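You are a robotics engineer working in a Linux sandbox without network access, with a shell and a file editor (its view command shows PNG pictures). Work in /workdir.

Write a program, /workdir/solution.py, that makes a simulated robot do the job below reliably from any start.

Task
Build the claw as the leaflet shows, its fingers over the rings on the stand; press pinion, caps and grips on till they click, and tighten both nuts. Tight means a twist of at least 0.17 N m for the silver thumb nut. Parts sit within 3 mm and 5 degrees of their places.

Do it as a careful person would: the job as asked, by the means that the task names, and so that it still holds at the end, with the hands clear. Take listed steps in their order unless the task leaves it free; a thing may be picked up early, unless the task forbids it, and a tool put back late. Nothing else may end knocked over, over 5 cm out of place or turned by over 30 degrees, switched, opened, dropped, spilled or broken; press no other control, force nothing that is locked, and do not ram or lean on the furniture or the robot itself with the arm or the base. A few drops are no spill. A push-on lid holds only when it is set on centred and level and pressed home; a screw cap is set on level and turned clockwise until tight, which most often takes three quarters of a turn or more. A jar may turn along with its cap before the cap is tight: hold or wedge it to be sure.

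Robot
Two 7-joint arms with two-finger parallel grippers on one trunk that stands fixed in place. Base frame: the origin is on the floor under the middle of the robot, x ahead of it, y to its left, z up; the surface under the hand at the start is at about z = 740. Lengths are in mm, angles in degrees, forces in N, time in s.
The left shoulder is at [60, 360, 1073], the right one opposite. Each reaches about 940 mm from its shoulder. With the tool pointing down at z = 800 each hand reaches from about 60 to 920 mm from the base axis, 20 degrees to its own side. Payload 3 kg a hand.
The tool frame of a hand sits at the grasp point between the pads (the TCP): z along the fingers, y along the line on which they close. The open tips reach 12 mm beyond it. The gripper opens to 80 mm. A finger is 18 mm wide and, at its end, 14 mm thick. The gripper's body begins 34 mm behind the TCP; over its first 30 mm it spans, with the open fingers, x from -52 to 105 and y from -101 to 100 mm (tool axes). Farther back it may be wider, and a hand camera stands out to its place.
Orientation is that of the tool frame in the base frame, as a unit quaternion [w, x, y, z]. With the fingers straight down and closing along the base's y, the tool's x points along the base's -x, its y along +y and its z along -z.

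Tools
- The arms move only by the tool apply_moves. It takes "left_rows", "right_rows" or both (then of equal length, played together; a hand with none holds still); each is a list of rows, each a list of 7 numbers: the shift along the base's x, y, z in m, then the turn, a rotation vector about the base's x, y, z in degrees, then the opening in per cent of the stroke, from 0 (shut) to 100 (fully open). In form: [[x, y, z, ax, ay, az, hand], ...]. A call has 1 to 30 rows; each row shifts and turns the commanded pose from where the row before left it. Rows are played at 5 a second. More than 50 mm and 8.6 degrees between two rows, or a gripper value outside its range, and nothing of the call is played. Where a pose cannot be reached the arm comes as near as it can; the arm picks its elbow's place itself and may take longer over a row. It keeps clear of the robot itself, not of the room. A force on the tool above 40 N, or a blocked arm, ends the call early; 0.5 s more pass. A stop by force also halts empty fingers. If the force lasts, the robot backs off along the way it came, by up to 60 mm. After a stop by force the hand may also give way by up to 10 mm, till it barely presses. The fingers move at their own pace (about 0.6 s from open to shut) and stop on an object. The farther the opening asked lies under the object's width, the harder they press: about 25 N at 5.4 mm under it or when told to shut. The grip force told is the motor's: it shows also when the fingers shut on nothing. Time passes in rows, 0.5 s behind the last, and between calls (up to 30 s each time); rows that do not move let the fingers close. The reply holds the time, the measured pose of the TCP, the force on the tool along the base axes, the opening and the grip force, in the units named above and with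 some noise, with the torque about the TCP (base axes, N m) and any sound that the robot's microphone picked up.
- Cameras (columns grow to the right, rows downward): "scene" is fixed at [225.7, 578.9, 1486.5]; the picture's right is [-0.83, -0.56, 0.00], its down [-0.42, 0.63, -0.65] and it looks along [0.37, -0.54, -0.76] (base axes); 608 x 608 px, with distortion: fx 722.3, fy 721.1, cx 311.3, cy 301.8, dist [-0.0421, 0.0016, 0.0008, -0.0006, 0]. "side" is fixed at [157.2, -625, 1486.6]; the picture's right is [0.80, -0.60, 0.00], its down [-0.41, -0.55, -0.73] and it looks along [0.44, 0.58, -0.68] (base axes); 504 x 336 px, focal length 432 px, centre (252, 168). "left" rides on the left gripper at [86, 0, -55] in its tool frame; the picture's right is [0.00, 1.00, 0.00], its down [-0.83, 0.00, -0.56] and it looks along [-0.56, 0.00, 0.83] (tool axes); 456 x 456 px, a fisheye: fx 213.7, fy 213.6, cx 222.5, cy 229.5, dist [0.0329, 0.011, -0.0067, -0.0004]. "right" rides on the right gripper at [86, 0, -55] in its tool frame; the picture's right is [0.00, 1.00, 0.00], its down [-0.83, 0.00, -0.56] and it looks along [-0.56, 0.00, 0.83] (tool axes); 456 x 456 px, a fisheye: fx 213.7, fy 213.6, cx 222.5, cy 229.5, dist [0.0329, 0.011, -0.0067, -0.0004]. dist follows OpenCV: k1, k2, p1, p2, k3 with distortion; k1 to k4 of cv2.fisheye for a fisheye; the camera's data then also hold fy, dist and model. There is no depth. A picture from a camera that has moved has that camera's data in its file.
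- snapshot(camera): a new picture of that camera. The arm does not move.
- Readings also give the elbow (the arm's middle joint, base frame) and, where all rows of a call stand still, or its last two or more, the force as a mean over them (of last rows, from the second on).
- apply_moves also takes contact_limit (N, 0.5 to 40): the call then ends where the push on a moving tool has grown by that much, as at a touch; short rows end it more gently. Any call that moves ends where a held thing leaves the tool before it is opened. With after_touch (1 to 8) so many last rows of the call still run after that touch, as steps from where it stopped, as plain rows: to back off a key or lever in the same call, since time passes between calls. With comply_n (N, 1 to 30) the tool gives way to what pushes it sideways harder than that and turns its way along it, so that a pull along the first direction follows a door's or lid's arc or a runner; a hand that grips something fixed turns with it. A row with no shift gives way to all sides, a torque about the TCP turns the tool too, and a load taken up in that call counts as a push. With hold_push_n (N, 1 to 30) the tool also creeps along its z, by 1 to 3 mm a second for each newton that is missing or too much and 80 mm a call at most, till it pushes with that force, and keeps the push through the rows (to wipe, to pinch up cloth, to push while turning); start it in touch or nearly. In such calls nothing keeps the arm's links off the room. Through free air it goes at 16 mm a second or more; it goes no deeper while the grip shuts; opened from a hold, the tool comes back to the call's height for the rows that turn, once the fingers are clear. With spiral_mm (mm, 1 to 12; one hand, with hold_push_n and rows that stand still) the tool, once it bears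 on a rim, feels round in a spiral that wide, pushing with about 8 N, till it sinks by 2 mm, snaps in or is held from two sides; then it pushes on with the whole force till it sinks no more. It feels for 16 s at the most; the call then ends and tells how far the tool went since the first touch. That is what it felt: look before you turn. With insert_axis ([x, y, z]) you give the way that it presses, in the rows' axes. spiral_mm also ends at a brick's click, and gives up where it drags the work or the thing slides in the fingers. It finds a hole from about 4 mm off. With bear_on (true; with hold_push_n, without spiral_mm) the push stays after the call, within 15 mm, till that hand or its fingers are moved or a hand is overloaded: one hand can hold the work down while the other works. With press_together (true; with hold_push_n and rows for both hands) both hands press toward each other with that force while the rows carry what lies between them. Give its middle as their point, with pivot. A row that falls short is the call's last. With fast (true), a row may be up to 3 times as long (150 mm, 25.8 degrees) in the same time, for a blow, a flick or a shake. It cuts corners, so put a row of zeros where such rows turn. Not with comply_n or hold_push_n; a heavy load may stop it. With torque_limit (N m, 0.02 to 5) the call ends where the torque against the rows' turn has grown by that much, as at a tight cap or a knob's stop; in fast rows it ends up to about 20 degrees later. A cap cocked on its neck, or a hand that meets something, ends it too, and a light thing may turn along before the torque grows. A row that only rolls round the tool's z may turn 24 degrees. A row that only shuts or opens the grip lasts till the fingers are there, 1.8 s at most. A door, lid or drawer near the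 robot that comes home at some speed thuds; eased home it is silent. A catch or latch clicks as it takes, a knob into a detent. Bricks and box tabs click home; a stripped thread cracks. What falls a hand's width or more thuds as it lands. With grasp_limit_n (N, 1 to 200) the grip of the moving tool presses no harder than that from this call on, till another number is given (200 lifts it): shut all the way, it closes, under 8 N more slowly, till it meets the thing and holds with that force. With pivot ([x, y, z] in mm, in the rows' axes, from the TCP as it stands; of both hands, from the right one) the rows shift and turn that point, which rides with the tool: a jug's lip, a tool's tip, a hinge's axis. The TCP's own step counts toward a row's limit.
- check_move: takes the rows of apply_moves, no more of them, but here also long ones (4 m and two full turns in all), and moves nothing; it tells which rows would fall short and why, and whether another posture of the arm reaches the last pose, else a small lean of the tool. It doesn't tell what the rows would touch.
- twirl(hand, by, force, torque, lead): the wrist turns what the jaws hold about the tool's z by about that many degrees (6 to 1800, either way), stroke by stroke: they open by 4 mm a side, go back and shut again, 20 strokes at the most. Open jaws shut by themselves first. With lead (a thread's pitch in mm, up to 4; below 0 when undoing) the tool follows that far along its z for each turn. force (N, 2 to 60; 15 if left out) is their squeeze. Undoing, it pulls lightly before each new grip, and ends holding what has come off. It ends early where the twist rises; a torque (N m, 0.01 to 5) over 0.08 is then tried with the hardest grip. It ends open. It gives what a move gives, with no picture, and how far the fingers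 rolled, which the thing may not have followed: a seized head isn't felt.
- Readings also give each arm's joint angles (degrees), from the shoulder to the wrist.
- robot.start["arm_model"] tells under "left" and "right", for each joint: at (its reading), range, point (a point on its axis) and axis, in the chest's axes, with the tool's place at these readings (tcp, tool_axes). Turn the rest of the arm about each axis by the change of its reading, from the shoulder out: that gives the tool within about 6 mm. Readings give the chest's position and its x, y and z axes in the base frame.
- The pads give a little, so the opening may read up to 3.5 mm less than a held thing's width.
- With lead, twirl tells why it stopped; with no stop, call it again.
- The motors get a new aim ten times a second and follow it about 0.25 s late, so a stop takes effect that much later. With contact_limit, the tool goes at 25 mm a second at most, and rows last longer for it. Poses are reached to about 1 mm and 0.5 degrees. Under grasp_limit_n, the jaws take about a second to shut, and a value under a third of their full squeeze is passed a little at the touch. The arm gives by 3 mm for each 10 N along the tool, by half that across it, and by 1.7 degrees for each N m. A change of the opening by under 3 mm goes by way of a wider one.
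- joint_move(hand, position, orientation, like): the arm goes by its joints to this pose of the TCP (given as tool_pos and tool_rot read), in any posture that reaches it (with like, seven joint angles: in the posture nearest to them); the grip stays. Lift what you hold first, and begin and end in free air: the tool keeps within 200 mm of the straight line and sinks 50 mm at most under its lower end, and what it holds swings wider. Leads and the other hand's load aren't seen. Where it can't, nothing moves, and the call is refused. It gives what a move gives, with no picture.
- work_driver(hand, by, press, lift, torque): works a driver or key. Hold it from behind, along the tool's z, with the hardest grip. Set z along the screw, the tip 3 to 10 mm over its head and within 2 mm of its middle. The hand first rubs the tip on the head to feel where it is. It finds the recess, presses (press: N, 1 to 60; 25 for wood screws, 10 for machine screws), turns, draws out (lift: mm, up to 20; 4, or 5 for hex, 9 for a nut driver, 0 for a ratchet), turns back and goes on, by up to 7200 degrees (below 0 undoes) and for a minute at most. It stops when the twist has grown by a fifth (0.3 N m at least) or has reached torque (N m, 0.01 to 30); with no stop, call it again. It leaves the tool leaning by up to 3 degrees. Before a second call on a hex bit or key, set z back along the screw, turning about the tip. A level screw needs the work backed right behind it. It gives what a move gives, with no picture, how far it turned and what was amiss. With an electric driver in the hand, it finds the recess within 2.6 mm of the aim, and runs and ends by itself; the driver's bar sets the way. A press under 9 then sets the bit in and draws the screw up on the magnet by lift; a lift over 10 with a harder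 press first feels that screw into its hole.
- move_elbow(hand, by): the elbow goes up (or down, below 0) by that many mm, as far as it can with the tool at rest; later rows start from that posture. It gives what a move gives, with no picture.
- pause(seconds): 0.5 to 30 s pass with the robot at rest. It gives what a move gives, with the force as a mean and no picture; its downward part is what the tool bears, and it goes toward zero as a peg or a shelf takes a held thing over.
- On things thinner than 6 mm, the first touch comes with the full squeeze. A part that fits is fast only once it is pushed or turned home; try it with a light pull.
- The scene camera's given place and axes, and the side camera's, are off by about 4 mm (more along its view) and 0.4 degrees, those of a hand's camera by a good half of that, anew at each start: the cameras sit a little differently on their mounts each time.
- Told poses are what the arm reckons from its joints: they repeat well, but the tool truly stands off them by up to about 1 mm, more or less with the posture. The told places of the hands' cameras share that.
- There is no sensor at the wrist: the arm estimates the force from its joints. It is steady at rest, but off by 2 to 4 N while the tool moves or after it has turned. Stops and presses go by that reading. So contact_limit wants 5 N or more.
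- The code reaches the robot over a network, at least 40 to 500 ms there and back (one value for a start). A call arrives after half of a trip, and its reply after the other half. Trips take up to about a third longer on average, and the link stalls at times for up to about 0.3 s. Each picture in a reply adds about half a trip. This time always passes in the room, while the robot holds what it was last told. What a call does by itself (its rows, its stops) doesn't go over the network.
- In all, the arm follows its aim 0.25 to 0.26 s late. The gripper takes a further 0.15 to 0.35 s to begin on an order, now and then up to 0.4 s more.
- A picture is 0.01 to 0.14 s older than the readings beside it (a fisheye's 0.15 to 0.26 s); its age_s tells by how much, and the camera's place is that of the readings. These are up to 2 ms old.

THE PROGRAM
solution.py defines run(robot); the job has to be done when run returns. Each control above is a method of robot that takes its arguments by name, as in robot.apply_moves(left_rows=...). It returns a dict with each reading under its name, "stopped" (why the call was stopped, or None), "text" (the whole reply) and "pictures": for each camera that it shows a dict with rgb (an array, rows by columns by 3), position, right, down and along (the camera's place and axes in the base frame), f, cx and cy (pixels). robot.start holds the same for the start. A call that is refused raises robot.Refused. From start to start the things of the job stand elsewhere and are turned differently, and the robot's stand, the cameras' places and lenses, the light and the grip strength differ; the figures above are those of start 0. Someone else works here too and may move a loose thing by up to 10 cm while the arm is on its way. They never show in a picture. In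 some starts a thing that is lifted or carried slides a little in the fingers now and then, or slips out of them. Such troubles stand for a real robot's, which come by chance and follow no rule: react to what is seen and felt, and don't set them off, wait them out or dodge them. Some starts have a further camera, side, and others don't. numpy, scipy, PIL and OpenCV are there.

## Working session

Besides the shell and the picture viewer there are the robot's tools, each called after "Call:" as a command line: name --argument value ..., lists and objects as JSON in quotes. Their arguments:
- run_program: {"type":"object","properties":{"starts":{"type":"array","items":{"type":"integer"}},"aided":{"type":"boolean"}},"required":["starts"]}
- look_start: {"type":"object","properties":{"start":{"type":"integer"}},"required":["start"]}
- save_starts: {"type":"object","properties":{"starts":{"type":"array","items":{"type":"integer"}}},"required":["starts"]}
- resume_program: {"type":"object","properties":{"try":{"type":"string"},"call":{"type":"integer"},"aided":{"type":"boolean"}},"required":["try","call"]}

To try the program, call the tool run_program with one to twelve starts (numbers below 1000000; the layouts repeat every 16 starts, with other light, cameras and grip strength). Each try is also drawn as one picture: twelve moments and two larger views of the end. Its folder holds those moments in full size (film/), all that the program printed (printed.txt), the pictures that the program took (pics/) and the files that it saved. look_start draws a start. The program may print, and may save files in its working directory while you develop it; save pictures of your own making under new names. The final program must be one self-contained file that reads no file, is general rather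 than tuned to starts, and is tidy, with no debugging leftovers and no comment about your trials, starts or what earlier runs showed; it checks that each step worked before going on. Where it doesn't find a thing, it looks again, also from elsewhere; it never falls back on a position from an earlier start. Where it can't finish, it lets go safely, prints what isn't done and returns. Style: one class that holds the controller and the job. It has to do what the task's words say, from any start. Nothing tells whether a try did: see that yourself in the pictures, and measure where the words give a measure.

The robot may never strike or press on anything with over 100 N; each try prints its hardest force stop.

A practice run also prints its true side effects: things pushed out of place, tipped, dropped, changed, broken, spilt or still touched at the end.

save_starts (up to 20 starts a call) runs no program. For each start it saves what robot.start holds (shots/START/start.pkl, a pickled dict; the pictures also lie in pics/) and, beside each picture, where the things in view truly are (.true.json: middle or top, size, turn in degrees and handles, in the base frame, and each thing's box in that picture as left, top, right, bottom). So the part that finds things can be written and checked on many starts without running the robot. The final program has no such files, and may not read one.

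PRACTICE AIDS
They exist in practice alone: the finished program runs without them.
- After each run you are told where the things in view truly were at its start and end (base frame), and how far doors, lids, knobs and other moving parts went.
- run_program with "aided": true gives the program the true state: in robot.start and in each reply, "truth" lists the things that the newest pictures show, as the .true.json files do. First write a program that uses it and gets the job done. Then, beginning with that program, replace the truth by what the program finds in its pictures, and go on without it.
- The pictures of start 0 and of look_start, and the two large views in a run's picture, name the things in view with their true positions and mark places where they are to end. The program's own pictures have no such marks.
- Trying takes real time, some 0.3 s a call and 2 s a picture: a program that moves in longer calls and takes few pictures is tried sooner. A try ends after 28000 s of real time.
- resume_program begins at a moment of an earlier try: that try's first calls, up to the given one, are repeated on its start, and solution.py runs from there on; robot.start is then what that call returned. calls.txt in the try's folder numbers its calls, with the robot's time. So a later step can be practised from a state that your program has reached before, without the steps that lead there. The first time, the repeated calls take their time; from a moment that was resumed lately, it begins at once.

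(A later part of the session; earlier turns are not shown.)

```bash
cd /workdir && cat src/e_robot.py
```

```text
# ---------------------------------------------------------------- the arms

HANDS = {'left': 1, 'right': -1}
DOWN = pose(pitch=180)
MOUNT = pose(85.6, 0, -54.7, pitch=-34.25) @ pose(yaw=90)


def pointing(x, y, z, yaw=0.0, tilt=0.0):
    """A tool pose: fingers down, the camera toward the robot at yaw 0, and lowered by the tilt."""
    return pose(x, y, z, yaw, -tilt) @ DOWN


def raised(tool, by):
    return pose(z=by) @ tool


def shoulder(hand):
    return np.array([60, 360 * HANDS[hand], 1073])


def coordinates(hand, tool):
    """A tool pose as position, lean (a level rotation vector) and yaw, the yaw unwound as the wrist's joint has it."""
    axis = tool[:3, 2]
    tip = np.r_[unit(np.array([axis[1], -axis[0]])) * np.degrees(np.arccos(np.clip(-axis[2], -1, 1))), 0]
    middle = mid_yaw(hand, tool)
    yaw = heading(twist(np.r_[0, 0, 0, -tip]) @ tool @ DOWN)
    return np.r_[tool[:3, 3], tip[:2], middle + wrap(yaw - middle)]


def from_coordinates(values):
    return twist(np.r_[values[:5], 0]) @ pose(yaw=values[5]) @ DOWN


def bearing(hand, tool):
    x, y, _ = apply(tool, (0, 0, -207)) - shoulder(hand)
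    return np.degrees(np.arctan2(y, x))


def mid_yaw(hand, tool):
    """The yaw at which the wrist is in the middle of its roll."""
    return bearing(hand, tool) - 45 * HANDS[hand]


def wrist_roll(hand, tool):
    return coordinates(hand, tool)[5] - mid_yaw(hand, tool)


def spare_reach(hand, tool):
    """How much farther the arm could stretch at this pose."""
    x, y, z = (shoulder(hand) - tool[:3, 3]) @ tool[:3, :3]
    return 719 - np.hypot(np.hypot(x, y) - 88, z + 207)


def block(x0, x1, y0, y1, z0, z1, step):
    """Points on the faces of a box."""
    ticks = [np.linspace(low, high, int(abs(high - low) / step) + 2) for low, high in ((x0, x1), (y0, y1), (z0, z1))]
    points = np.stack(np.meshgrid(*ticks, indexing='ij'), -1)
    skin = np.ones(points.shape[:3], bool)
    skin[1:-1, 1:-1, 1:-1] = False
    return points[skin]


JAW = np.vstack([block(-9, 9, 0, 14, -4.5, 12, 3)]
                + [block(-11, 11, out - 10, out, z - 2, z, 3.5) for z, out in ((-8, 17), (-13, 21), (-19, 26), (-27, 28))])
PALM = np.vstack([block(-30, 23, -106, 106, -64, -31, 6), block(-55, -27, -20, 20, -64, -39, 6),
                  block(20, 111, -20, 20, -80, -44, 6), block(-45, 45, -100, 100, -100, -70, 20)])
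WRIST = 60 * unit(block(-1, 1, -1, 1, -1, 0, 0.25))


def clearance(hand, tool, things, width=70, margin=10, spare=0.5):
    """The least distance from the table and from things of a hand whose jaws shut by the margin onto this width."""
    wrist = np.r_[88 * unit(apply(inverse(tool), shoulder(hand))[:2]), -207]
    palm = np.vstack([apply(tool, PALM), WRIST + apply(tool, wrist)])
    height = palm[:, 2].min() - TABLE + 1
    if height < 0:
        return height
    jaw = JAW * (1 + (spare - 0.5) / 9, 1, 1)
    jaw[:, 1] += width / 2 + np.interp(JAW[:, 1], (0, 14), (1.7, margin / 2 + spare))
    return min(height, gap(np.vstack([apply(tool, jaw), apply(tool, jaw * (1, -1, 1)), palm]), things))


def strain(hand, tool):
    """A cost that grows toward the end of the arm's reach and of the wrist's roll, and on the other arm's side."""
    stretch, across = spare_reach(hand, tool), -tool[1, 3] * HANDS[hand]
    if stretch < 2 or across > 220:
        return np.inf
    roll = abs(wrist_roll(hand, tool))
    if roll > 156:
        return np.inf
    return max(25 - stretch, 0) ** 2 / 50 + roll / 80 + max(roll - 124, 0) / 6 + max(across - 60, 0) / 30


def in_reach(hand, tool):
    """The pose drawn toward the shoulder as far as the arm needs it."""
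    return pose(*polar(min(spare_reach(hand, tool) - 15, 0), bearing(hand, tool))) @ tool


def settling(kind, ups):
    """A cost for a part to tip from each of these ways up (in its axes) into each resting pose, upright being best."""
    if PERIODS[kind] < 180:
        ups = np.c_[-np.hypot(ups[:, 0], ups[:, 1]), np.zeros(len(ups)), ups[:, 2]]
    resting = np.array(RESTS[kind])[:, 2, :3]
    return np.degrees(np.arccos(np.clip(ups @ resting.T, -1, 1)) + np.arccos(np.clip(resting[:, 2], -1, 1)) / 2.5)


def grasps(kind, place, fitting):
    """The ways to take a part that lies at this place, for fitting it or just for moving it.

    Each is (cost, tool, width, aside); with aside, the tool stands that far off and one jaw sweeps the part in.
    """
    upright = lean(place) < 4
    floor = apply(place, SHAPES[kind].points)[:, 2].min()
    ups = np.array([pointing(0, 0, 0, 0, tilt)[2, :3] for tilt in range(-45, 26, 5)])
    for spot in HOLDS[kind]:
        if fitting and (spot.cost is None or not upright):
            continue
        x, y, z = apply(place, (spot.x, spot.y, (spot.low + spot.high) / 2))
        if spot.yaw is not None:
            across = (place @ pose(yaw=spot.yaw))[:3, 1]
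            yaws = np.degrees(np.arctan2(-across[0], across[1])) + np.array([0, 180] if abs(across[2]) < 0.5 else [])
        elif abs(place[2, 2]) > 0.85:
            yaws = heading(place) + np.arange(0, 360, 12 if fitting else 6)
        else:
            yaws = np.degrees(np.arctan2(place[1, 2], place[0, 2])) + np.array([0, 180])
        low = place[2, 3] + spot.low if upright else max(floor + 1.3, z - 6)
        top = place[2, 3] + spot.high if upright else z + 4
        off_centre = np.hypot(*(SHAPES[kind].centre[:2] - (spot.x, spot.y)))
        own = spot.cost if fitting else off_centre / 6 + 15 * (spot.width < 8)
        tilts = [0] if fitting and kind == 'nut' else range(-50, 51, 5)
        stances = list(product([0] if fitting else (0, -6, 6, -12, 12), (0, 2.2, 3.5, 6), [0]))
        if not fitting and off_centre < 9:
            stances += product([0], [1.2], np.array([-1, -0.5, 0.5, 1]) * (70 - spot.width) / 2)
        for tilt, (roll, up, aside) in product(tilts, stances):
            slant = abs(np.sin(np.radians(roll)))
            lost = up + slant * (spot.width + 16)
            bite = top - low - lost
            corner = 12 * np.cos(np.radians(tilt)) + 9 * abs(np.sin(np.radians(tilt))) + slant * (spot.width / 2 + 17)
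            cost = own + abs(tilt) / 4 + tilt / 10 + tilt ** 2 / 100 + 12 * lost / max(bite, 1) + abs(aside)
            for back, yaw in enumerate(yaws if bite > (4 if fitting else 2.3) else ()):
                tool = pose(x, y, low + up + corner, yaw, -tilt, roll) @ pose(y=aside - roll / 5.7) @ DOWN
                if fitting:
                    crooked = 4 * (back and PERIODS[kind] == 360)
                else:
                    held = tool[:3, :3].T @ place[:3, :3]
                    crooked = 30 * abs(held[1, 2]) + (1 + lean(place) / 90) * settling(kind, ups @ held).min()
                yield cost + crooked, tool, spot.width, aside


# Ways for the jaws to stand round a part, the tightest last: cost, margin, room to spare and the clearance due.
TAKING = [(0, 10, 2.5, 0.9), (1, 6, 2.5, 0.9), (5, 3.6, 2.5, 0.9), (8, 6, 0.5, 0.9), (12, 3.6, 0.5, 0.9)]
LEAVING = [(0, 10, 0.5, 0.9), (2, 6, 0.5, 0.9), (6, 3.6, 0.5, 0.9)]
BRUSHING = [(2, 2.4, 0.5, -1.5)]
# The heights from which the hand looks at a part before it takes it.
LOOKS = 65, 22


def room(hand, tool, width, things, choices):
    """The cost and the opening with which the jaws are clear of things round a part of this width."""
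    def clear(choice):
        return clearance(hand, tool, things, width, *choice[1:3]) > choice[3]

    if not clear(choices[-1]):
        return np.inf, None
    cost, margin, _, _ = next(filter(clear, choices))
    return cost, width + margin


def alike(tool, other):
    """Whether two tool poses put the jaws in much the same place."""
    return np.linalg.norm(apply(tool - other, (0, 0, 10))) < 6 and abs(tool[:3, 1] @ other[:3, 1]) > 0.9


def slides(part, shift, things):
    """Whether a part can be pushed along by this shift without meeting any of the things."""
    points = apply(raised(part.place, 1.5), SHAPES[part.kind].points)
    return gap(np.vstack([points + share * shift for share in np.linspace(0, 1, 12)]), things) > 1


def plan_carry(part, goals, around, there, focus, misses):
    """The cheapest way to take a part from among the things around it and, with goals, to set it at one of them."""
    best = SimpleNamespace(part=part, cost=np.inf)
    ways = sorted(grasps(part.kind, part.place, bool(goals)), key=lambda item: item[0])
    for (own, tool, width, aside), hand in product(ways, HANDS):
        if own >= best.cost:
            break
        cost = own + strain(hand, tool) + 15 * sum(alike(tool, miss) for miss in misses)
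        if cost >= best.cost:
            continue
        grasp = inverse(part.place) @ tool
        affordable = [choice for choice in TAKING if cost + choice[0] < best.cost]
        extra, opening = room(hand, tool, width + 2 * abs(aside), around + solids([part]), affordable)
        if not opening or aside and not slides(part, 2 * aside * tool[:3, 1], around):
            continue
        extra += 8 * sum(hidden(part, raised(tool, height), there) for height in LOOKS)
        plan = dict(part=part, hand=hand, grasp=grasp, width=width, aside=aside, opening=opening)
        if not goals and cost + extra < best.cost:
            best = SimpleNamespace(**plan, cost=cost + extra)
        for turn, goal in goals.items():
            end = goal @ grasp
            total = cost + extra + strain(hand, end) + np.linalg.norm((end @ MOUNT)[:2, 3] - focus[:2]) / 60
            if total < best.cost:
                more, release = room(hand, end, width, there, LEAVING + BRUSHING * (part.kind == 'servo'))
                if total + more < best.cost:
                    best = SimpleNamespace(**plan, cost=total + more, turn=turn, release=release)
    return best


def plan_rest(hand, kind, held, opening, spot, yaw):
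    """The tool pose that lays a held part at this spot, as upright as it can and at about this yaw, and its place."""
    points = apply(held, SHAPES[kind].points)
    hull = np.vstack([points, JAW + (0, opening / 2, 1), PALM])
    found = []
    for turn, tilt in product(range(0, 360, 15), np.arange(-50, 51, 2.5)):
        tool = pointing(0, 0, 0, turn, tilt)
        x, y, _ = spot - apply(tool @ held, SHAPES[kind].centre)
        tool = pose(x, y, TABLE - apply(tool, hull)[:, 2].min()) @ tool
        fall = apply(tool, points)[:, 2].min() - TABLE
        askew = abs(wrap(heading(tool @ held) - yaw, max(PERIODS[kind], 1)))
        costs = settling(kind, (tool @ held)[2:3, :3])[0] + 2 * fall + askew / 20 + strain(hand, tool)
        found.append((costs.min(), tool, RESTS[kind][costs.argmin()]))
    _, tool, rest = min(found, key=lambda item: item[0])
    if PERIODS[kind] < 180 and lean(rest) > 1:
        return tool, pose(*spot, heading(tool @ held @ pose(pitch=-90))) @ rest
    return tool, pose(*spot, heading(tool @ held @ inverse(rest))) @ rest


def plan_reach(place, yaws, things, width):
    """The hand and the tool pose that most easily bring the fingertips to this place, at one of these yaws."""
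    found = []
    for hand, yaw, tilt in product(HANDS, yaws, range(-36, 37, 9)):
        tool = raised(place @ pointing(0, 0, 0, yaw, tilt) @ pose(z=-12), abs(tilt) / 6)
        cramped = max(-clearance(hand, tool, things, width), 0)
        found.append((abs(tilt) / 3 + strain(hand, tool) + 10 * cramped, hand, tool))
    return min(found, key=lambda item: item[0])[1:]
```

```bash
cd /workdir && sed -n 1,380p src/f_job.py
```

```text
# ---------------------------------------------------------------- the job

TRANSIT = DECK + 75
DRAW = 40
TRIES = 10
# The wrist's turn in one stroke, and how far a nut sinks for each degree.
STROKE, LEAD = 240, 0.8 / 360
# The twist in N m asked of a nut, well over the 0.17 due as it reads roughly, and less each time that the jaws slip.
TWISTS = np.linspace(0.38, 0.22, 10)
# The share of a thing's outline that has to show for it to count as seen.
SEEN = 0.28
# The scores from which something on the table is surely a part, and from which it is worth a closer look.
SURE, FAINT = 0.33, 0.15
# Where the left hand stops to look at the table, with the right one 480 mm beside it.
SWEEPS = [[(505, 360), (645, 360), (780, 360), (780, 120), (645, 120), (505, 120)],
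          [(x, y) for y, row in ((120, 1), (300, -1), (480, 1)) for x in (430, 575, 720)[::row]]]


class Setback(Exception):
    """A step did not go as planned."""


class ClawBuilder:
    """Drives the two arms and builds the claw with them."""

    def __init__(self, robot):
        self.robot = robot
        self.readings = dict(robot.start)
        self.mount = dict.fromkeys(HANDS, MOUNT)
        self.offset = dict.fromkeys(HANDS, np.zeros(3))
        self.opening = {hand: self.width(hand) for hand in HANDS}
        self.push = dict.fromkeys(HANDS, 0.0)
        self.wood = {}
        self.stand = self.leaflet = self.carry = None
        self.trays, self.loose, self.built, self.misses, self.doubts = [], [], [], [], []
        self.clicked = self.drawn = self.stirred = self.done = False

    # ------------------------------------------------------------ readings and moves

    def call(self, control, **arguments):
        try:
            reply = getattr(self.robot, control)(**arguments)
        except self.robot.Refused as refusal:
            raise Setback(f'{control} was refused: {refusal}') from refusal
        self.readings.update(reply)
        self.clicked |= 'snap' in str(reply.get('heard'))
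        return reply

    def tool(self, hand):
        matrix = pose(*self.readings[hand + '_tool_pos'] + self.offset[hand])
        matrix[:3, :3] = Rotation.from_quat(np.roll(self.readings[hand + '_tool_rot'], -1)).as_matrix()
        return matrix

    def width(self, hand):
        return self.readings[hand + '_gripper_width']

    def row(self, hand, shift=(0, 0, 0), turn=(0, 0, 0)):
        return np.r_[np.divide(shift, 1000), turn, np.clip(self.opening[hand] / 0.8, 0, 100)].tolist()

    def rows(self, hand, here, goal, step=45.0):
        """Rows that lead the tool from one pose to another, and one that lets it come to rest."""
        start, end, rows = coordinates(hand, here), coordinates(hand, goal), []
        count = int(max(np.linalg.norm((end - start)[:3]) / step, np.linalg.norm((end - start)[3:]) / 8)) + 1
        for values in np.linspace(start, end, count + 1)[1:]:
            there = from_coordinates(values)
            turn = untwist(there @ inverse(here))[3:]
            parts = int(np.linalg.norm(turn) / 8.55) + 1
            rows += [self.row(hand, (there - here)[:3, 3] / parts, turn / parts)] * parts
            here = there
        return rows + [self.row(hand)]

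    def play(self, rows, **options):
        """Plays each hand's rows together; returns whether a limit that was asked for ended them."""
        count = max(map(len, rows.values()))
        rows = {hand + '_rows': own + [self.row(hand)] * (count - len(own)) for hand, own in rows.items()}
        for first in range(0, count, 30):
            batch = {name: own[first:first + 30] for name, own in rows.items()}
            stopped = self.call('apply_moves', **batch, **options)['stopped']
            if stopped and 'asked' not in stopped:
                raise Setback(stopped)
            if stopped:
                return True
        return False

    def move(self, hand, *goals, step=45.0, rest=2, **options):
        """Leads the tool through the goals, taking back the push that the last move has left."""
        starts, self.push[hand] = (raised(self.tool(hand), -self.push[hand]),) + goals, 0.0
        rows = [row for here, goal in zip(starts, goals) for row in self.rows(hand, here, goal, step)]
        return self.play({hand: rows + [self.row(hand)] * rest}, **options)

    def sink(self, hand, goal, step=2.5):
        """Lowers the tool to the goal, or till it bears on something; returns how far it stays above the goal."""
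        while True:
            before = self.tool(hand)[2, 3]
            stopped = self.move(hand, goal, step=step, rest=1, contact_limit=14)
            above = self.tool(hand)[2, 3] - goal[2, 3]
            if not stopped or above < 1 or before - self.tool(hand)[2, 3] < 1:
                self.push[hand] = above if above > 0.7 and not stopped else 0.0
                return above
            goal = raised(self.tool(hand), -above)

    def steer(self, hand, goal, height, share=0.6):
        """A pose at this height over the goal. It mends just a share of the tool's miss, as short moves overshoot."""
        return pose(*(raised(goal, height) - self.tool(hand))[:3, 3] * (share, share, 1)) @ self.tool(hand)

    def roll(self, hand, by, shift=(0, 0, 0), step=23.0, **options):
        """Turns the upright tool about its own axis, clockwise below 0."""
        count = int(abs(by) / step) + 1
        rows = [self.row(hand, np.divide(shift, count), (0, 0, by / count))] * count
        return self.play({hand: rows + [self.row(hand)] * 2}, **options)

    def jaws(self, hand, opening, squeeze=200):
        self.opening[hand] = opening
        self.play({hand: [self.row(hand)] * 2}, grasp_limit_n=squeeze)

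    def let_go(self, hand, opening=0.0):
        """Eases the push, opens the jaws and lifts them clear."""
        self.carry = None
        if self.push[hand] > 1.3:
            self.move(hand, raised(self.tool(hand), -0.5), rest=0)
        self.jaws(hand, max(opening, self.width(hand) + 3.3))
        self.move(hand, raised(self.tool(hand), 12), raised(self.tool(hand), 45), step=12)

    def travel(self, hand, goal):
        """Goes over all things on the table to the goal, once the other hand has made room."""
        self.park(*HANDS.keys() - {hand})
        self.raise_elbow(hand)
        self.move(hand, *self.way(hand, goal))
        if np.abs(untwist(inverse(goal) @ self.tool(hand))).max() > 4:
            raise Setback(f'the {hand} hand fell short of its goal')

    def way(self, hand, goal):
        """Poses that lead up, across and down to the goal, clear of the leaflet."""
        up, over = (raised(tool, max(TRANSIT - tool[2, 3], 0)) for tool in (self.tool(hand), goal))
        between = map(from_coordinates, np.linspace(coordinates(hand, up), coordinates(hand, over), 16))
        if not self.leaflet or min(clearance(hand, raised(tool, -20), [self.leaflet]) for tool in between) > 5:
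            return [up, over, goal]
        back = [pose(min(self.leaflet[1][0, 3] - 110 - tool[0, 3], 0)) @ tool for tool in (up, over)]
        return [up, *back, over, goal]

    def park(self, hand):
        goal = pointing(480, 400 * HANDS[hand], 1000)
        if distance(goal, self.tool(hand)) > 60:
            self.raise_elbow(hand)
            self.move(hand, *self.way(hand, goal)[:-1], rest=0)

    def raise_elbow(self, hand):
        """Lifts an elbow that has begun to sink to the side, where the forearm would sweep the room."""
        if abs(self.readings[hand + '_joint angles'][2]) > 25:
            with suppress(Setback):
                self.call('move_elbow', hand=hand, by=300)

    def unwind(self, hand):
        """Gives an arm whose shoulder has wound itself up its first posture back."""
        if abs(self.readings[hand + '_joint angles'][2]) > 80:
            self.travel(hand, pointing(600, 130 * HANDS[hand], 1000))
            note('unwind', self.readings[hand + '_joint angles'])
            self.call('joint_move', hand=hand, position=list(self.readings[hand + '_tool_pos']),
                      orientation=list(self.readings[hand + '_tool_rot']),
                      like=list(self.robot.start[hand + '_joint angles']))
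            note('unwound', self.readings[hand + '_joint angles'])

    # ------------------------------------------------------------ looking over the table

    def look(self, hand):
        lens = self.call('snapshot', camera=hand)['pictures'][hand]
        rgb, tool = lens['rgb'].astype(np.float32), self.tool(hand)
        return SimpleNamespace(rgb=rgb, grain=grain(rgb, 0.02), lens=lens, hand=hand, tool=tool,
                               camera=tool @ self.mount[hand], width=self.width(hand), wood=self.wood.get(hand))

    def sweep(self, stops):
        """Pictures of the whole table from both hands."""
        views = []
        for hand in HANDS:
            self.park(hand)
            if not self.carry:
                self.opening[hand] = 80
        for x, y in stops:
            goals = {'left': pointing(x, y, TABLE + 195), 'right': pointing(x, y - 480, TABLE + 195)}
            self.play({hand: self.rows(hand, self.tool(hand), goals[hand]) + [self.row(hand)] * 2 for hand in HANDS})
            views += [self.look(hand) for hand in HANDS]
        return views

    def overlooks(self, hand):
        """Close pictures of the stand from three sides, each taken when it is asked for."""
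        for yaw in (0, -80, -160):
            self.opening[hand] = 80
            self.travel(hand, in_reach(hand, self.stand @ pointing(70 + 0.42 * yaw, 0, 76, yaw * HANDS[hand])))
            yield self.look(hand)

    def calibrate(self, hand, views):
        """Finds the camera's mount from the jaws and from the stand seen from three sides; corrects the views."""
        close, mount = list(self.overlooks(hand)), self.mount[hand]
        for _ in range(2):
            mount, stand = tune_mount(close, fit_mount(views + close, mount), self.stand)
        if hand == 'left':
            self.stand = raised(stand, DECK - stand[2, 3])
        shift = (self.stand - stand)[:3, 3]
        self.mount[hand], self.offset[hand] = mount, self.offset[hand] + shift
        note('mount', hand, untwist(inverse(MOUNT) @ mount), 'offset', shift)
        for view in views:
            view.tool = pose(*shift) @ view.tool
            view.camera = view.tool @ mount

    def survey(self):
        """Calibrates both cameras and finds everything on the table."""
        views = []
        for stops in SWEEPS:
            views += self.sweep(stops)
            whiten(views)
            own = {hand: [view for view in views if view.hand == hand] for hand in HANDS}
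            for hand in HANDS:
                self.mount[hand], self.wood[hand] = fit_mount(own[hand], MOUNT), own[hand][0].wood
            for view in views:
                view.camera = view.tool @ self.mount[view.hand]
            self.stand, share = find_stand(views, find_trays(views))
            if share > SEEN:
                break
        else:
            raise Setback('the stand is not to be seen')
        for hand in HANDS:
            self.calibrate(hand, own[hand])
        self.trays = find_trays(views)
        self.leaflet = SHAPES['easel'], find_leaflet(views, self.stand) @ pose(roll=90)
        keep('setup', (self.mount, self.offset, self.wood, self.stand, [place for _, place in self.trays], self.leaflet[1]))
        self.adopt(find_parts(views, self.relief(), self.missing(), TABLE, upright=True), FAINT)

    def work(self, but=None):
        """The stand and the parts on it."""
        return [(SHAPES['stand'], self.stand)] + solids([part for part in self.built if part is not but], self.stand)

    def relief(self, parts=()):
        relief = relief_of(self.trays + self.work() + solids(parts))
        paint(relief, apply(self.leaflet[1] @ pose(roll=-90), level(box(0, 400, -215, 215), 0)), TABLE + 250)
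        return relief

    def missing(self):
        return Counter(kind for kind, _ in LEAFLET[len(self.built):]) - Counter(part.kind for part in self.loose)

    def spot(self, views, *floors):
        """All that may be a missing part on ground of these heights."""
        note('stock', dict(self.missing()), floors)
        keep('stock', (len(views), self.stand, self.built, self.loose, floors))
        return [part for floor in floors for part in find_parts(views, self.relief(), self.missing(), floor)]

    def adopt(self, found, due):
        """Adds the likeliest finds to the known loose parts; what was looked at in vain before counts for less."""
        def worth(part):
            same = [other for other in self.doubts
                    if other.kind == part.kind and np.linalg.norm(middle_of(other) - middle_of(part)) < 8]
            return part.score * 0.75 ** sum(1 + (lean(part.place @ inverse(other.place)) < 20) for other in same)

        for part in sorted(found, key=lambda part: -worth(part) * len(SHAPES[part.kind].points) ** 0.25):
            apart = gap(apply(part.place, inside_of(part.kind)), solids(self.loose) + self.work()[1:]) > -1
            if apart and worth(part) > due and part.kind in self.missing():
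                self.loose.append(part)
                note('  found', part.kind, middle_of(part).round(), part.share, part.score, 'lean', lean(part.place)) if self.built or part.score < 0.3 or lean(part.place) > 1 else 0

    def look_round(self, hand, point):
        """Pictures of the surroundings of a point."""
        self.opening[hand], views = 80, []
        for x, y in ((100, 10), (20, -50), (-10, 45)):
            self.travel(hand, in_reach(hand, pointing(np.clip(point[0] + x, 350, 780), point[1] + y, TABLE + 180)))
            views.append(self.look(hand))
        return views

    def searches(self, kind, hand, point):
        """Finds from ever more places: round where a hand has lost a part, the table, the stand, and the table anew."""
        def tumbled(near):
            loose, built = ([part for part in parts if COLOURS[part.kind] == COLOURS[kind]] for parts in (self.loose, self.built))
            return find_tumbled(views, self.relief(self.loose), kind, near, solids(loose) + solids(built, self.stand))

        if hand:
            views = self.look_round(hand, point)
            keep('point', point)
            close = [part for part in self.spot(views, TABLE) if np.hypot(*(middle_of(part) - point)[:2]) < 180]
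            yield close + tumbled(point)
        yield self.spot(self.sweep(SWEEPS[0]), TABLE)
        views = list(self.overlooks(self.nearer_hand()))
        yield self.spot(views, TABLE + 12, DECK - 1, DECK + 7, DECK + 14) + tumbled(apply(self.stand, (45, 0, 0)))
        yield self.spot(self.sweep(SWEEPS[1]), TABLE)

    def seek(self, kind, hand=None, point=None):
        """Searches till one more part of this kind is surely found; failing that, it makes do with the likeliest."""
        lacking, found = self.missing()[kind], []
        for more in self.searches(kind, hand, point):
            found += [part for part in more if part.kind == kind]
            self.adopt(more, SURE)
            if self.missing()[kind] < lacking:
                return
        self.adopt(found, FAINT)

    def find(self, kind):
        """The loose parts of this kind that are still trusted; where there is none, it looks again."""
        def known():
            return [part for part in self.loose if part.kind == kind]

        for part in known():
            if part.score < FAINT:
                self.forget(part)
        if not known():
            self.seek(kind)
        if not known():
            self.doubts = []
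            raise Setback(f'no {kind} is to be seen')
        return known()

    def forget(self, part):
        self.loose = [other for other in self.loose if other is not part]
        self.doubts.append(part)

    def nearer_hand(self):
        return 'left' if self.stand[1, 3] > 0 else 'right'

    # ------------------------------------------------------------ looking closely

    def see_loose(self, part, hand, reach, sure):
        """Finds the exact place of a loose part; one that has gone is forgotten and looked for round about.

        Half the outline will do for a small part that is sure to be just there, as the hand's shadow hides edges.
        """
        if hidden(part, self.tool(hand), self.work()):
            return
        view, places = self.look(hand), lyings(self.relief(), part.kind, part.rest) + [part.place]
        seen = fit_part([view], part.kind, part.rest, places, reach, self.work())
        if part.kind in PLAIN and seen.share < 2 * SEEN:
            rival = fit_overturned(view, part)
            seen = rival if rival.share > max(1.25 * seen.share, 1.3 * SEEN) else seen
        note('  loose', untwist(inverse(part.place) @ seen.place), seen.share, seen.score)
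        keep('loose', (part.kind, seen.place, seen.share))
        same = distance(part.place, seen.place) < 3.5 and lean(inverse(part.place) @ seen.place) < 9
        if seen.share < (SEEN / 2 if sure and same and PERIODS[part.kind] < 180 else SEEN):
            self.forget(part)
            self.seek(part.kind, hand, middle_of(part))
            raise Setback(f'the {part.kind} is not where it was seen')
        part.place, part.rest = seen.place, seen.rest
        if not same:
            raise Setback(f'the {part.kind} lies otherwise than it seemed')

    def see_held(self, view):
        """Finds where the carried part sits in the jaws, between which it may have slid and tipped."""
        kind, held = self.carry.part.kind, self.carry.held
        seen, share = fit_held(view, kind, held)
        note('  held', untwist(seen @ inverse(held)), share, 'w', view.width)
        keep('held', (kind, view.tool @ held, view.tool @ seen, share))
        if share < 0.7 * SEEN or abs(view.width + 1 - self.carry.width) > 2.5:
            raise Setback(f'the {kind} has shifted in the jaws')
        return seen

    def see_stand(self, view, others=()):
        """Finds the exact place of the stand; if it has been moved far, it is looked for on the whole table."""
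        shape, others = SHAPES['stand'], self.work()[1:] + list(others)
        for shifts, yaws, due in (([0], [0], 1.3 * SEEN), ((-9, 0, 9), range(-6, 7), SEEN)):
            places = [self.stand @ pose(x, y, 0, yaw) for x, y, yaw in product(shifts, shifts, yaws)]
            starts = self.stand, search([view], shape, places, lattice(4.5, 0.5), others)[0][1]
            fits = [refine([view], shape, start, (2, 2, 0.3, 0, 0, 1), others, raised(start, DECK - start[2, 3]))
                    for start in starts]
            place, share = max(fits, key=lambda fit: fit[1])
            note('  stand', untwist(inverse(self.stand) @ place)[[0, 1, 5]], 'z', place[2, 3] - DECK, share)
            if share > due:
                self.stand = place
                keep('stand', place)
                return
        place, share = find_stand(self.sweep(SWEEPS[0]), self.trays)
        if share > SEEN:
            self.stand = place
        raise Setback('the stand is not where it was')

    def see_built(self, view, part, others=()):
        """Finds how a part on the stand lies within its play; returns whether it was seen."""
        (shift, rise, turn), shape = PLAY[part.kind], SHAPES[part.kind]
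        others = self.work(part)[1:] + list(others)
        for reach, due in ((5, SEEN), (30, 1.5 * SEEN))[:1 if self.carry else 2]:
            places = [self.stand @ place for place in leeway(part, reach)]
            start = search([view], shape, places, lattice(2 * shift, 0.5), others)[0][1]
            prior = min(places, key=lambda place: np.linalg.norm(untwist(inverse(place) @ start)))
            seen, share = refine([view], shape, start, (shift, shift, rise, 0, 0, turn), others, prior)
            note('  built', part.kind, untwist(inverse(self.stand @ part.seat) @ seen)[[0, 1, 2, 5]], share)
            keep('built', (part.kind, seen, share))
            if share > due:
```

```bash
cd /workdir && sed -n 381,760p src/f_job.py
```

```text
                part.place = inverse(self.stand) @ seen
                return True
        return False

    # ------------------------------------------------------------ carrying

    def plan(self, part, seat=None):
        """The best way to carry a part to its seat or, without one, just to take it."""
        period = PERIODS[part.kind] or 15
        goals = {} if seat is None else {turn: self.stand @ seat @ pose(yaw=turn) for turn in range(0, 360, period)}
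        there = [self.leaflet] + self.work()
        near = [other for other in self.loose if other is not part and distance(other.place, part.place) < 260]
        around = there + self.trays + solids(near)
        return plan_carry(part, goals, around, there, apply(self.stand, (60, 0, 0)), self.misses)

    def pick(self, plan):
        """Looks at the part from two heights, takes it and lifts it. Each try that fails halves the trust in it."""
        part = plan.part
        sure, part.score = part.score > SURE, part.score / 2
        if plan.cost == np.inf or part.moves > 8:
            raise Setback(f'the jaws find no good hold on the {part.kind}')
        hand = plan.hand
        note('pick', part.kind, hand, 'cost', plan.cost, 'at', part.place[:3, 3].round(), 'grasp', plan.grasp[:3, 3].round(1), 'tool', coordinates(hand, part.place @ plan.grasp)[3:].round(), 'open', plan.opening - plan.width, getattr(plan, 'release', 0) - plan.width)
        self.unwind(hand)
        self.opening[hand] = plan.opening
        self.misses.append(part.place @ plan.grasp)
        self.travel(hand, raised(part.place @ plan.grasp, LOOKS[0]))
        self.misses.pop()
        self.see_loose(part, hand, 6, sure)
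        self.move(hand, raised(part.place @ plan.grasp, LOOKS[1]), step=20)
        self.see_loose(part, hand, 2, sure=True)
        goal = part.place @ plan.grasp
        self.misses.append(goal)
        if self.sink(hand, goal, 5) > 2:
            raise Setback(f'the jaws met something beside the {part.kind}')
        if plan.aside:
            self.jaws(hand, 0, squeeze=6)
        self.jaws(hand, 0)
        x, _, z = (inverse(self.tool(hand)) @ goal)[:3, 3]
        note('  shut', untwist(inverse(self.tool(hand)) @ goal), 'w', self.width(hand))
        if abs(self.width(hand) + 1 - plan.width) > 2.5:
            raise Setback(f'the jaws did not shut on the {part.kind}')
        self.misses.pop()
        self.loose = [other for other in self.loose if other is not part]
        self.carry, plan.held = plan, pose(x, plan.aside, z) @ inverse(plan.grasp)
        self.move(hand, raised(self.tool(hand), 25), step=10, rest=0)

    def free_spot(self, kind):
        """A spot of bare table within both hands' reach that has room for this part and the hand."""
        relief, side = self.relief(self.loose), HANDS[self.carry.hand]
        for tool in self.misses:
            relief[cells_of(tool[:3, 3])] = DECK
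        radius = np.linalg.norm((SHAPES[kind].points - SHAPES[kind].centre)[:, :2], axis=1).max()
        spots = level(np.mgrid[390:601:5, -150:301:5].reshape(2, -1).T * (1, side), TABLE)
        bare, low = (ndimage.distance_transform_edt(relief < TABLE + rise)[cells_of(spots)] for rise in (1, 30))
        away = np.linalg.norm(spots - (470, 20 * side, TABLE), axis=1)
        return spots[np.argmax(np.minimum(bare - radius, 35) + np.minimum(low - radius, 120) / 2 - away / 20)]

    def put_down(self):
        """Lays the carried part on a free spot, from where it can be taken anew."""
        hand, part, held, width = self.carry.hand, self.carry.part, self.carry.held, self.carry.width
        seat = next(seat for kind, seat in LEAFLET[len(self.built):] if kind == part.kind)
        goal, place = plan_rest(hand, part.kind, held, width, self.free_spot(part.kind), heading(self.stand @ seat))
        self.misses.append(goal)
        self.travel(hand, raised(goal, 40))
        above = self.sink(hand, goal, 5)
        note('put down', (goal @ held)[:3, 3].round(), 'lean', lean(goal @ held), 'above', above)
        if above > 7:
            raise Setback(f'the {part.kind} met something on its way down')
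        self.misses.pop()
        self.let_go(hand, width + 10)
        part.place, part.rest, part.moves, part.score = place, place, part.moves + 1, 1.0
        self.loose.append(part)

    def draw_near(self):
        """Draws the stand a little closer by its rear stud, between the trays; parts in its way are moved first."""
        foot = level(SHAPES['stand'].prisms[1].points, -44)
        goal = max((self.stand @ pose(*polar(-DRAW, angle)) for angle in (0, -10, 10, -20, 20)),
                   key=lambda place: min(gap(apply(place, foot), self.trays), 4))
        for part in list(self.loose):
            if gap(apply(part.place, SHAPES[part.kind].points), [(SHAPES['stand'], goal)]) < 9:
                self.pick(self.plan(part))
                self.put_down()
        hand = self.nearer_hand()
        grasp = pointing(STUDS[0], 0, 28.5 if self.built else 15, -90 * HANDS[hand])
        opening = self.opening[hand] = 32 if self.built else 16
        self.travel(hand, raised(self.stand @ grasp, 35))
        self.see_stand(self.look(hand))
        if self.sink(hand, self.stand @ grasp, 5) > 2:
            raise Setback('the jaws met something beside the stud')
        self.jaws(hand, 0)
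        self.drawn = True
        self.move(hand, goal @ grasp, step=4)
        note('drawn', (goal - self.stand)[:3, 3], self.width(hand))
        self.stand = goal
        self.let_go(hand, opening)
        self.see_stand(self.look(hand))

    # ------------------------------------------------------------ fitting

    def side(self, seat):
        """The parts on the same half of the claw as this seat, by their kind's last word."""
        return {part.kind.split()[-1]: part for part in self.built if side_of(part.seat) == side_of(seat)}

    def aim(self, kind, seat):
        """The seat as the play of the parts under and beside it has left it."""
        side = self.side(seat)
        moved = {name: part.place @ inverse(part.seat) for name, part in side.items()}
        if kind == 'arm' and self.built[-1].kind == 'arm':
            return seat @ pose(yaw=-swing(self.built[-1]) / 2)
        if kind == 'pinion':
            return pose(*apply(moved['servo'], seat[:3, 3]), heading(seat) - 1.8 * swing(side['arm']))
        if kind in ('cap', 'grip'):
            return moved['finger'] @ seat
        if kind in FINGERS:
            due = np.array([apply(side[name].seat, (50, 0, 0)) for name in BARS])
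            pins = np.array([apply(side[name].place, (50, 0, 0)) for name in BARS])
            turn = np.degrees(np.cross(unit(due[1] - due[0]), unit(pins[1] - pins[0]))[2])
            return pose(*pins.mean(0), turn) @ pose(*-due.mean(0)) @ seat
        return seat

    def sight(self, seat):
        """Looks at the carried part and its seat; returns the place that it is due in and its place in the tool."""
        carry = self.carry
        view, kind = self.look(carry.hand), carry.part.kind
        held = self.see_held(view)
        others = [(SHAPES[kind], view.tool @ held)]
        self.see_stand(view, others)
        for part in self.built:
            if part.kind in SUPPORTS.get(kind, ()) and (kind == 'arm' or side_of(part.seat) == side_of(seat)):
                self.see_built(view, part, others)
        place = self.stand @ self.aim(kind, seat) @ pose(yaw=carry.turn)
        if clearance(carry.hand, place @ inverse(held), [self.leaflet] + self.work(), carry.width, 1) < -2:
            raise Setback(f'the {kind} has slid too far in the jaws')
        return place, held

    def insert(self, seat):
        """Lowers the carried part onto its seat; where it bears on something instead, it is tried a little aside."""
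        hand, kind = self.carry.hand, self.carry.part.kind
        entry, self.clicked = ENTRIES[kind] - RELEASES[kind], False
        self.travel(hand, raised(self.stand @ seat @ pose(yaw=self.carry.turn) @ inverse(self.carry.held), entry + 20))
        for forth, across, yaw in FEELS:
            place, held = self.sight(seat)
            ahead, aside = unit((place @ inverse(held))[:3, :2].T * (1, 1, 0))
            home = pose(*forth * ahead + across * aside) @ place @ pose(yaw=yaw * TURNS.get(kind, 0)) @ inverse(held)
            self.move(hand, raised(home, entry + 7), step=5)
            self.move(hand, self.steer(hand, home, entry + 1.5), step=3, rest=1)
            note('  over2', untwist(inverse(place) @ self.tool(hand) @ held))
            above = self.sink(hand, self.steer(hand, home, max(entry - 4, 0)), 2)
            note('  entry', untwist(inverse(place) @ self.tool(hand) @ held), 'above', above)
            if above < 1.5:
                for depth in (2, 3.5, 5, 7) if kind in PRESSED else (2 if kind == 'nut' else 0.3,):
                    if not self.clicked:
                        above = self.sink(hand, self.steer(hand, home, -depth, 0)) - depth
                        note('  down ', untwist(inverse(place) @ self.tool(hand) @ held), self.clicked)
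                if self.clicked or above < 2.5:
                    return
            self.move(hand, self.steer(hand, home, entry + 2, 0), raised(home, entry + 20), step=6)
        raise Setback(f'the {kind} does not go onto its place')

    def add(self, kind, seat):
        """Takes a part of this kind and puts it on its seat. One that lies badly is laid down elsewhere first."""
        part = min(self.find(kind), key=lambda part: (part.score < SURE, distance(self.stand @ seat, part.place)))
        release = raised(seat, RELEASES[kind])
        plan = self.plan(part, release)
        while plan.cost > (1e3 if part.moves else 20) or middle_of(part)[2] > DECK:
            note('relocate', plan.cost)
            plan = self.plan(part)
            x, y, z = apply(inverse(self.stand), middle_of(part))
            behind = x > 100 and abs(y) < 160 and z < -30
            if plan.cost > 35 and behind and not self.drawn and (part.score > SURE or lean(part.place) < 4):
                self.draw_near()
                plan = self.plan(part)
            self.pick(plan)
            self.put_down()
            plan = self.plan(part, release)
        if kind in FINGERS or self.stirred:
            self.line_up()
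            plan = self.plan(part, release)
        self.pick(plan)
        self.insert(release)
        self.count_in(seat, self.clicked)
        if kind == 'nut':
            turn = np.clip(wrist_roll(plan.hand, self.tool(plan.hand)) + 150, 0, 90)
            part.rise -= LEAD * turn
            self.roll(plan.hand, -turn, step=8)
        self.let_go(plan.hand, plan.release)

    def count_in(self, seat, clicked=False):
        """Counts the carried part among those on the stand; unless it has clicked, that has yet to be checked."""
        part, hand, self.carry = self.carry.part, self.carry.hand, None
        part.seat, part.hand, part.rise = seat, hand, RELEASES['nut'] * (part.kind == 'nut')
        part.place = self.aim(part.kind, raised(seat, part.rise))
        part.checked, part.fast = clicked, clicked or part.kind not in PRESSED + ('nut',)
        self.built.append(part)

    def check(self, part):
        """Makes sure that the part last put on is there (a bare pin looks much like a cap); if not, it is sought."""
        seat = self.stand @ part.seat
        close = [self.look(part.hand)] if distance(self.tool(part.hand), seat) < 120 else []
        for view in chain(close, self.overlooks(part.hand)):
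            self.see_stand(view)
            if self.see_built(view, part):
                part.checked = part.kind != 'cap' or colour_match([view], 'cap', self.stand @ part.place) > 0.3
            if part.checked:
                return
        self.built.pop()
        self.stirred = True
        self.seek(part.kind, part.hand, seat[:3, 3])
        raise Setback(f'the {part.kind} is not in its place')

    def press(self, part):
        """Pushes on a part with the shut jaws till it clicks."""
        part.place = raised(part.place, (part.seat - part.place)[2, 3])
        top = raised(self.stand @ part.place, SHAPES[part.kind].prisms[-1].high)
        hand, tool = plan_reach(top, range(0, 360, 30), [self.leaflet] + self.work(), 0)
        self.opening[hand], self.clicked = 0, False
        self.travel(hand, raised(tool, 20))
        for depth in (2, 5, 8):
            if not self.clicked:
                self.sink(hand, raised(tool, -depth))
        part.fast = part.checked = self.clicked
        part.hand = hand
        self.let_go(hand)
        if not part.fast:
            raise Setback(f'the {part.kind} does not click')

    def tighten(self, nut):
        """Runs a nut down with a light grip, then twists it with a hard one till it has felt tight three times."""
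        hand, axis = nut.hand, self.stand @ nut.seat @ pointing(0, 0, 17.5)
        axis = pointing(*axis[:3, 3], mid_yaw(hand, axis) + STROKE / 2)
        self.opening[hand] = 30
        self.travel(hand, raised(axis, 25))
        nut.checked = False
        if self.sink(hand, self.steer(hand, axis, nut.rise), 5) > 2.5:
            raise Setback('the jaws met something beside the nut')
        while nut.rise > 0.25:
            self.jaws(hand, 0, squeeze=12)
            if abs(self.width(hand) - 24) > 3:
                raise Setback('the jaws did not shut on the nut')
            turn = min((nut.rise - 0.2) / LEAD, STROKE)
            self.roll(hand, -turn, (0, 0, -1.5 * LEAD * turn))
            nut.rise -= LEAD * turn
            note('  stroke', nut.rise, (inverse(self.stand) @ self.tool(hand))[:3, 3], self.width(hand))
            self.jaws(hand, 30)
            shift = (self.steer(hand, axis, nut.rise, 0.4) - self.tool(hand))[:3, 3]
            self.roll(hand, STROKE / 2 - wrist_roll(hand, self.tool(hand)), shift)
        self.jaws(hand, 0)
        felt = []
        while felt.count(True) < 3 and felt.count(False) < len(TWISTS):
            felt.append(self.roll(hand, -20, step=4.5, torque_limit=TWISTS[felt.count(False)]))
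            note('  twist', felt[-1], wrist_roll(hand, self.tool(hand)), self.readings[hand + '_gripper_force'])
        self.jaws(hand, 30)
        self.move(hand, raised(self.tool(hand), 45), step=12)
        self.check(nut)
        nut.rise = max((nut.place - nut.seat)[2, 3], 0)
        nut.fast = felt.count(True) == 3 and nut.rise < 1.2
        if not nut.fast:
            raise Setback('the nut is not tight')

    def straighten(self, part, due):
        """Swings a part of the claw to this angle, by shutting the jaws on it or its pin where that is due."""
        line, height = (0, 25) if part.kind == 'grip' else (35 * side_of(part.seat), 18)
        pivot = part.seat if part.kind in BARS else part.seat @ pose(yaw=line) @ pose(-50)
        pin = raised(pivot @ pose(yaw=due) @ pose(50), height - pivot[2, 3])
        hand, tool = plan_reach(self.stand @ pin, (0, 180), [self.leaflet] + self.work(part), 18)
        end, beyond = inverse(self.stand) @ tool, swing(part) - np.clip(swing(part), due - 3.5, due + 3.5)
        start = pivot @ pose(yaw=beyond) @ inverse(pivot) @ end
        self.opening[hand] = 28
        self.travel(hand, raised(self.stand @ start, 30))
        self.see_stand(self.look(hand))
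        self.move(hand, raised(self.stand @ start, 14), step=6)
        if self.sink(hand, self.steer(hand, self.stand @ start, 0), 4) > 2:
            raise Setback(f'the jaws met something beside the {part.kind}')
        self.jaws(hand, 0, squeeze=6)
        if beyond:
            self.move(hand, self.stand @ end, step=2)
        note('straighten', part.kind, swing(part), due, hand, untwist(inverse(self.stand @ end) @ self.tool(hand)), self.width(hand))
        self.let_go(hand, self.width(hand) + 8)

    def line_up(self):
        """Swings both halves of the claw back to their places; returns how far the worst part stays off."""
        sides, self.stirred = [self.side(pose(y=y)) for y in (1, -1)], False
        parts = [side.get('cap') or side.get('finger') or side['arm'] for side in sides if 'arm' in side]
        parts += [side['link'] for side in sides if 'link' in side and 'finger' not in side]
        parts += [side['grip'] for side in sides if 'grip' in side]
        for mends_left in range(5, -1, -1):
            unseen = parts
            for view in self.overlooks(self.nearer_hand()):
                self.see_stand(view)
                unseen = [part for part in unseen if not self.see_built(view, part)]
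                if not unseen:
                    break
            else:
                raise Setback(f'the {unseen[0].kind} on the stand is not to be seen')
            dues = [(part, swing(self.side(part.seat)['arm']) if part.kind == 'link' else 0) for part in parts]
            note('line up', [(part.kind, round(float(astray(part, due)), 1)) for part, due in dues])
            off = [(part, due) for part, due in dues if astray(part, due) > (1.05 if part.kind == 'link' else 1.5)]
            if not off or not mends_left:
                return max((astray(part, due) for part, due in dues), default=0)
            self.straighten(*off[0])

    # ------------------------------------------------------------ the course of the job

    def recover(self):
        """Frees the hands after a setback, and looks for a part that one of them has lost."""
        if self.carry:
            hand, kind, self.stirred = self.carry.hand, self.carry.part.kind, True
            due, seat = LEAFLET[len(self.built)]
            self.jaws(hand, 0)
            if self.width(hand) > min(self.carry.width - 3, 6):
                self.put_down()
            elif kind == due and distance(self.tool(hand) @ self.carry.held, self.stand @ seat) < 80:
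                self.count_in(seat)
            else:
                self.let_go(hand)
                self.seek(kind, hand, self.tool(hand)[:3, 3])
        for hand in HANDS:
            if not self.opening[hand]:
                self.let_go(hand, self.width(hand) + 6)
            elif self.tool(hand)[2, 3] < DECK + 45:
                self.move(hand, raised(self.tool(hand), 45), step=12)

    def advance(self):
        """Does the next thing that the job needs."""
        last = self.built[-1] if self.built else None
        if not self.leaflet:
            self.survey()
        elif not (last or self.drawn) and spare_reach(self.nearer_hand(), self.stand @ pointing(STUDS[1], 0, 30)) < 15:
            self.draw_near()
        elif last and not last.checked:
            self.check(last)
        elif last and not last.fast:
            (self.tighten if last.kind == 'nut' else self.press)(last)
        elif len(self.built) < len(LEAFLET):
            note('=====', len(self.built), LEAFLET[len(self.built)][0])
            self.add(*LEAFLET[len(self.built)])
        elif self.line_up() < 2.3:
            self.done = True
        else:
            raise Setback('the fingers do not stay over the rings')

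    def build(self):
        """Works through the leaflet, trying each step again after a setback, and ends with both hands clear."""
        setbacks, upset = Counter(), None
        while not self.done and setbacks[len(self.built)] < TRIES:
            try:
                if upset:
                    self.recover()
                    upset = None
                self.advance()
            except Setback as setback:
                note('SETBACK', setback)
                setbacks[len(self.built)] += 1
                upset = setback
        if not self.done:
            undone = [part.kind for part in self.built if not part.fast] + [kind for kind, _ in LEAFLET[len(self.built):]]
            print(f'Stopped because {upset}. Not done: {", ".join(undone + ["fingers over the rings"])}.')
            with suppress(Setback):
                self.recover()
        for hand in HANDS:
            with suppress(Setback):
                self.park(hand)
        if self.done:
            print('The claw is built.')


def run(robot):
    ClawBuilder(robot).build()
```

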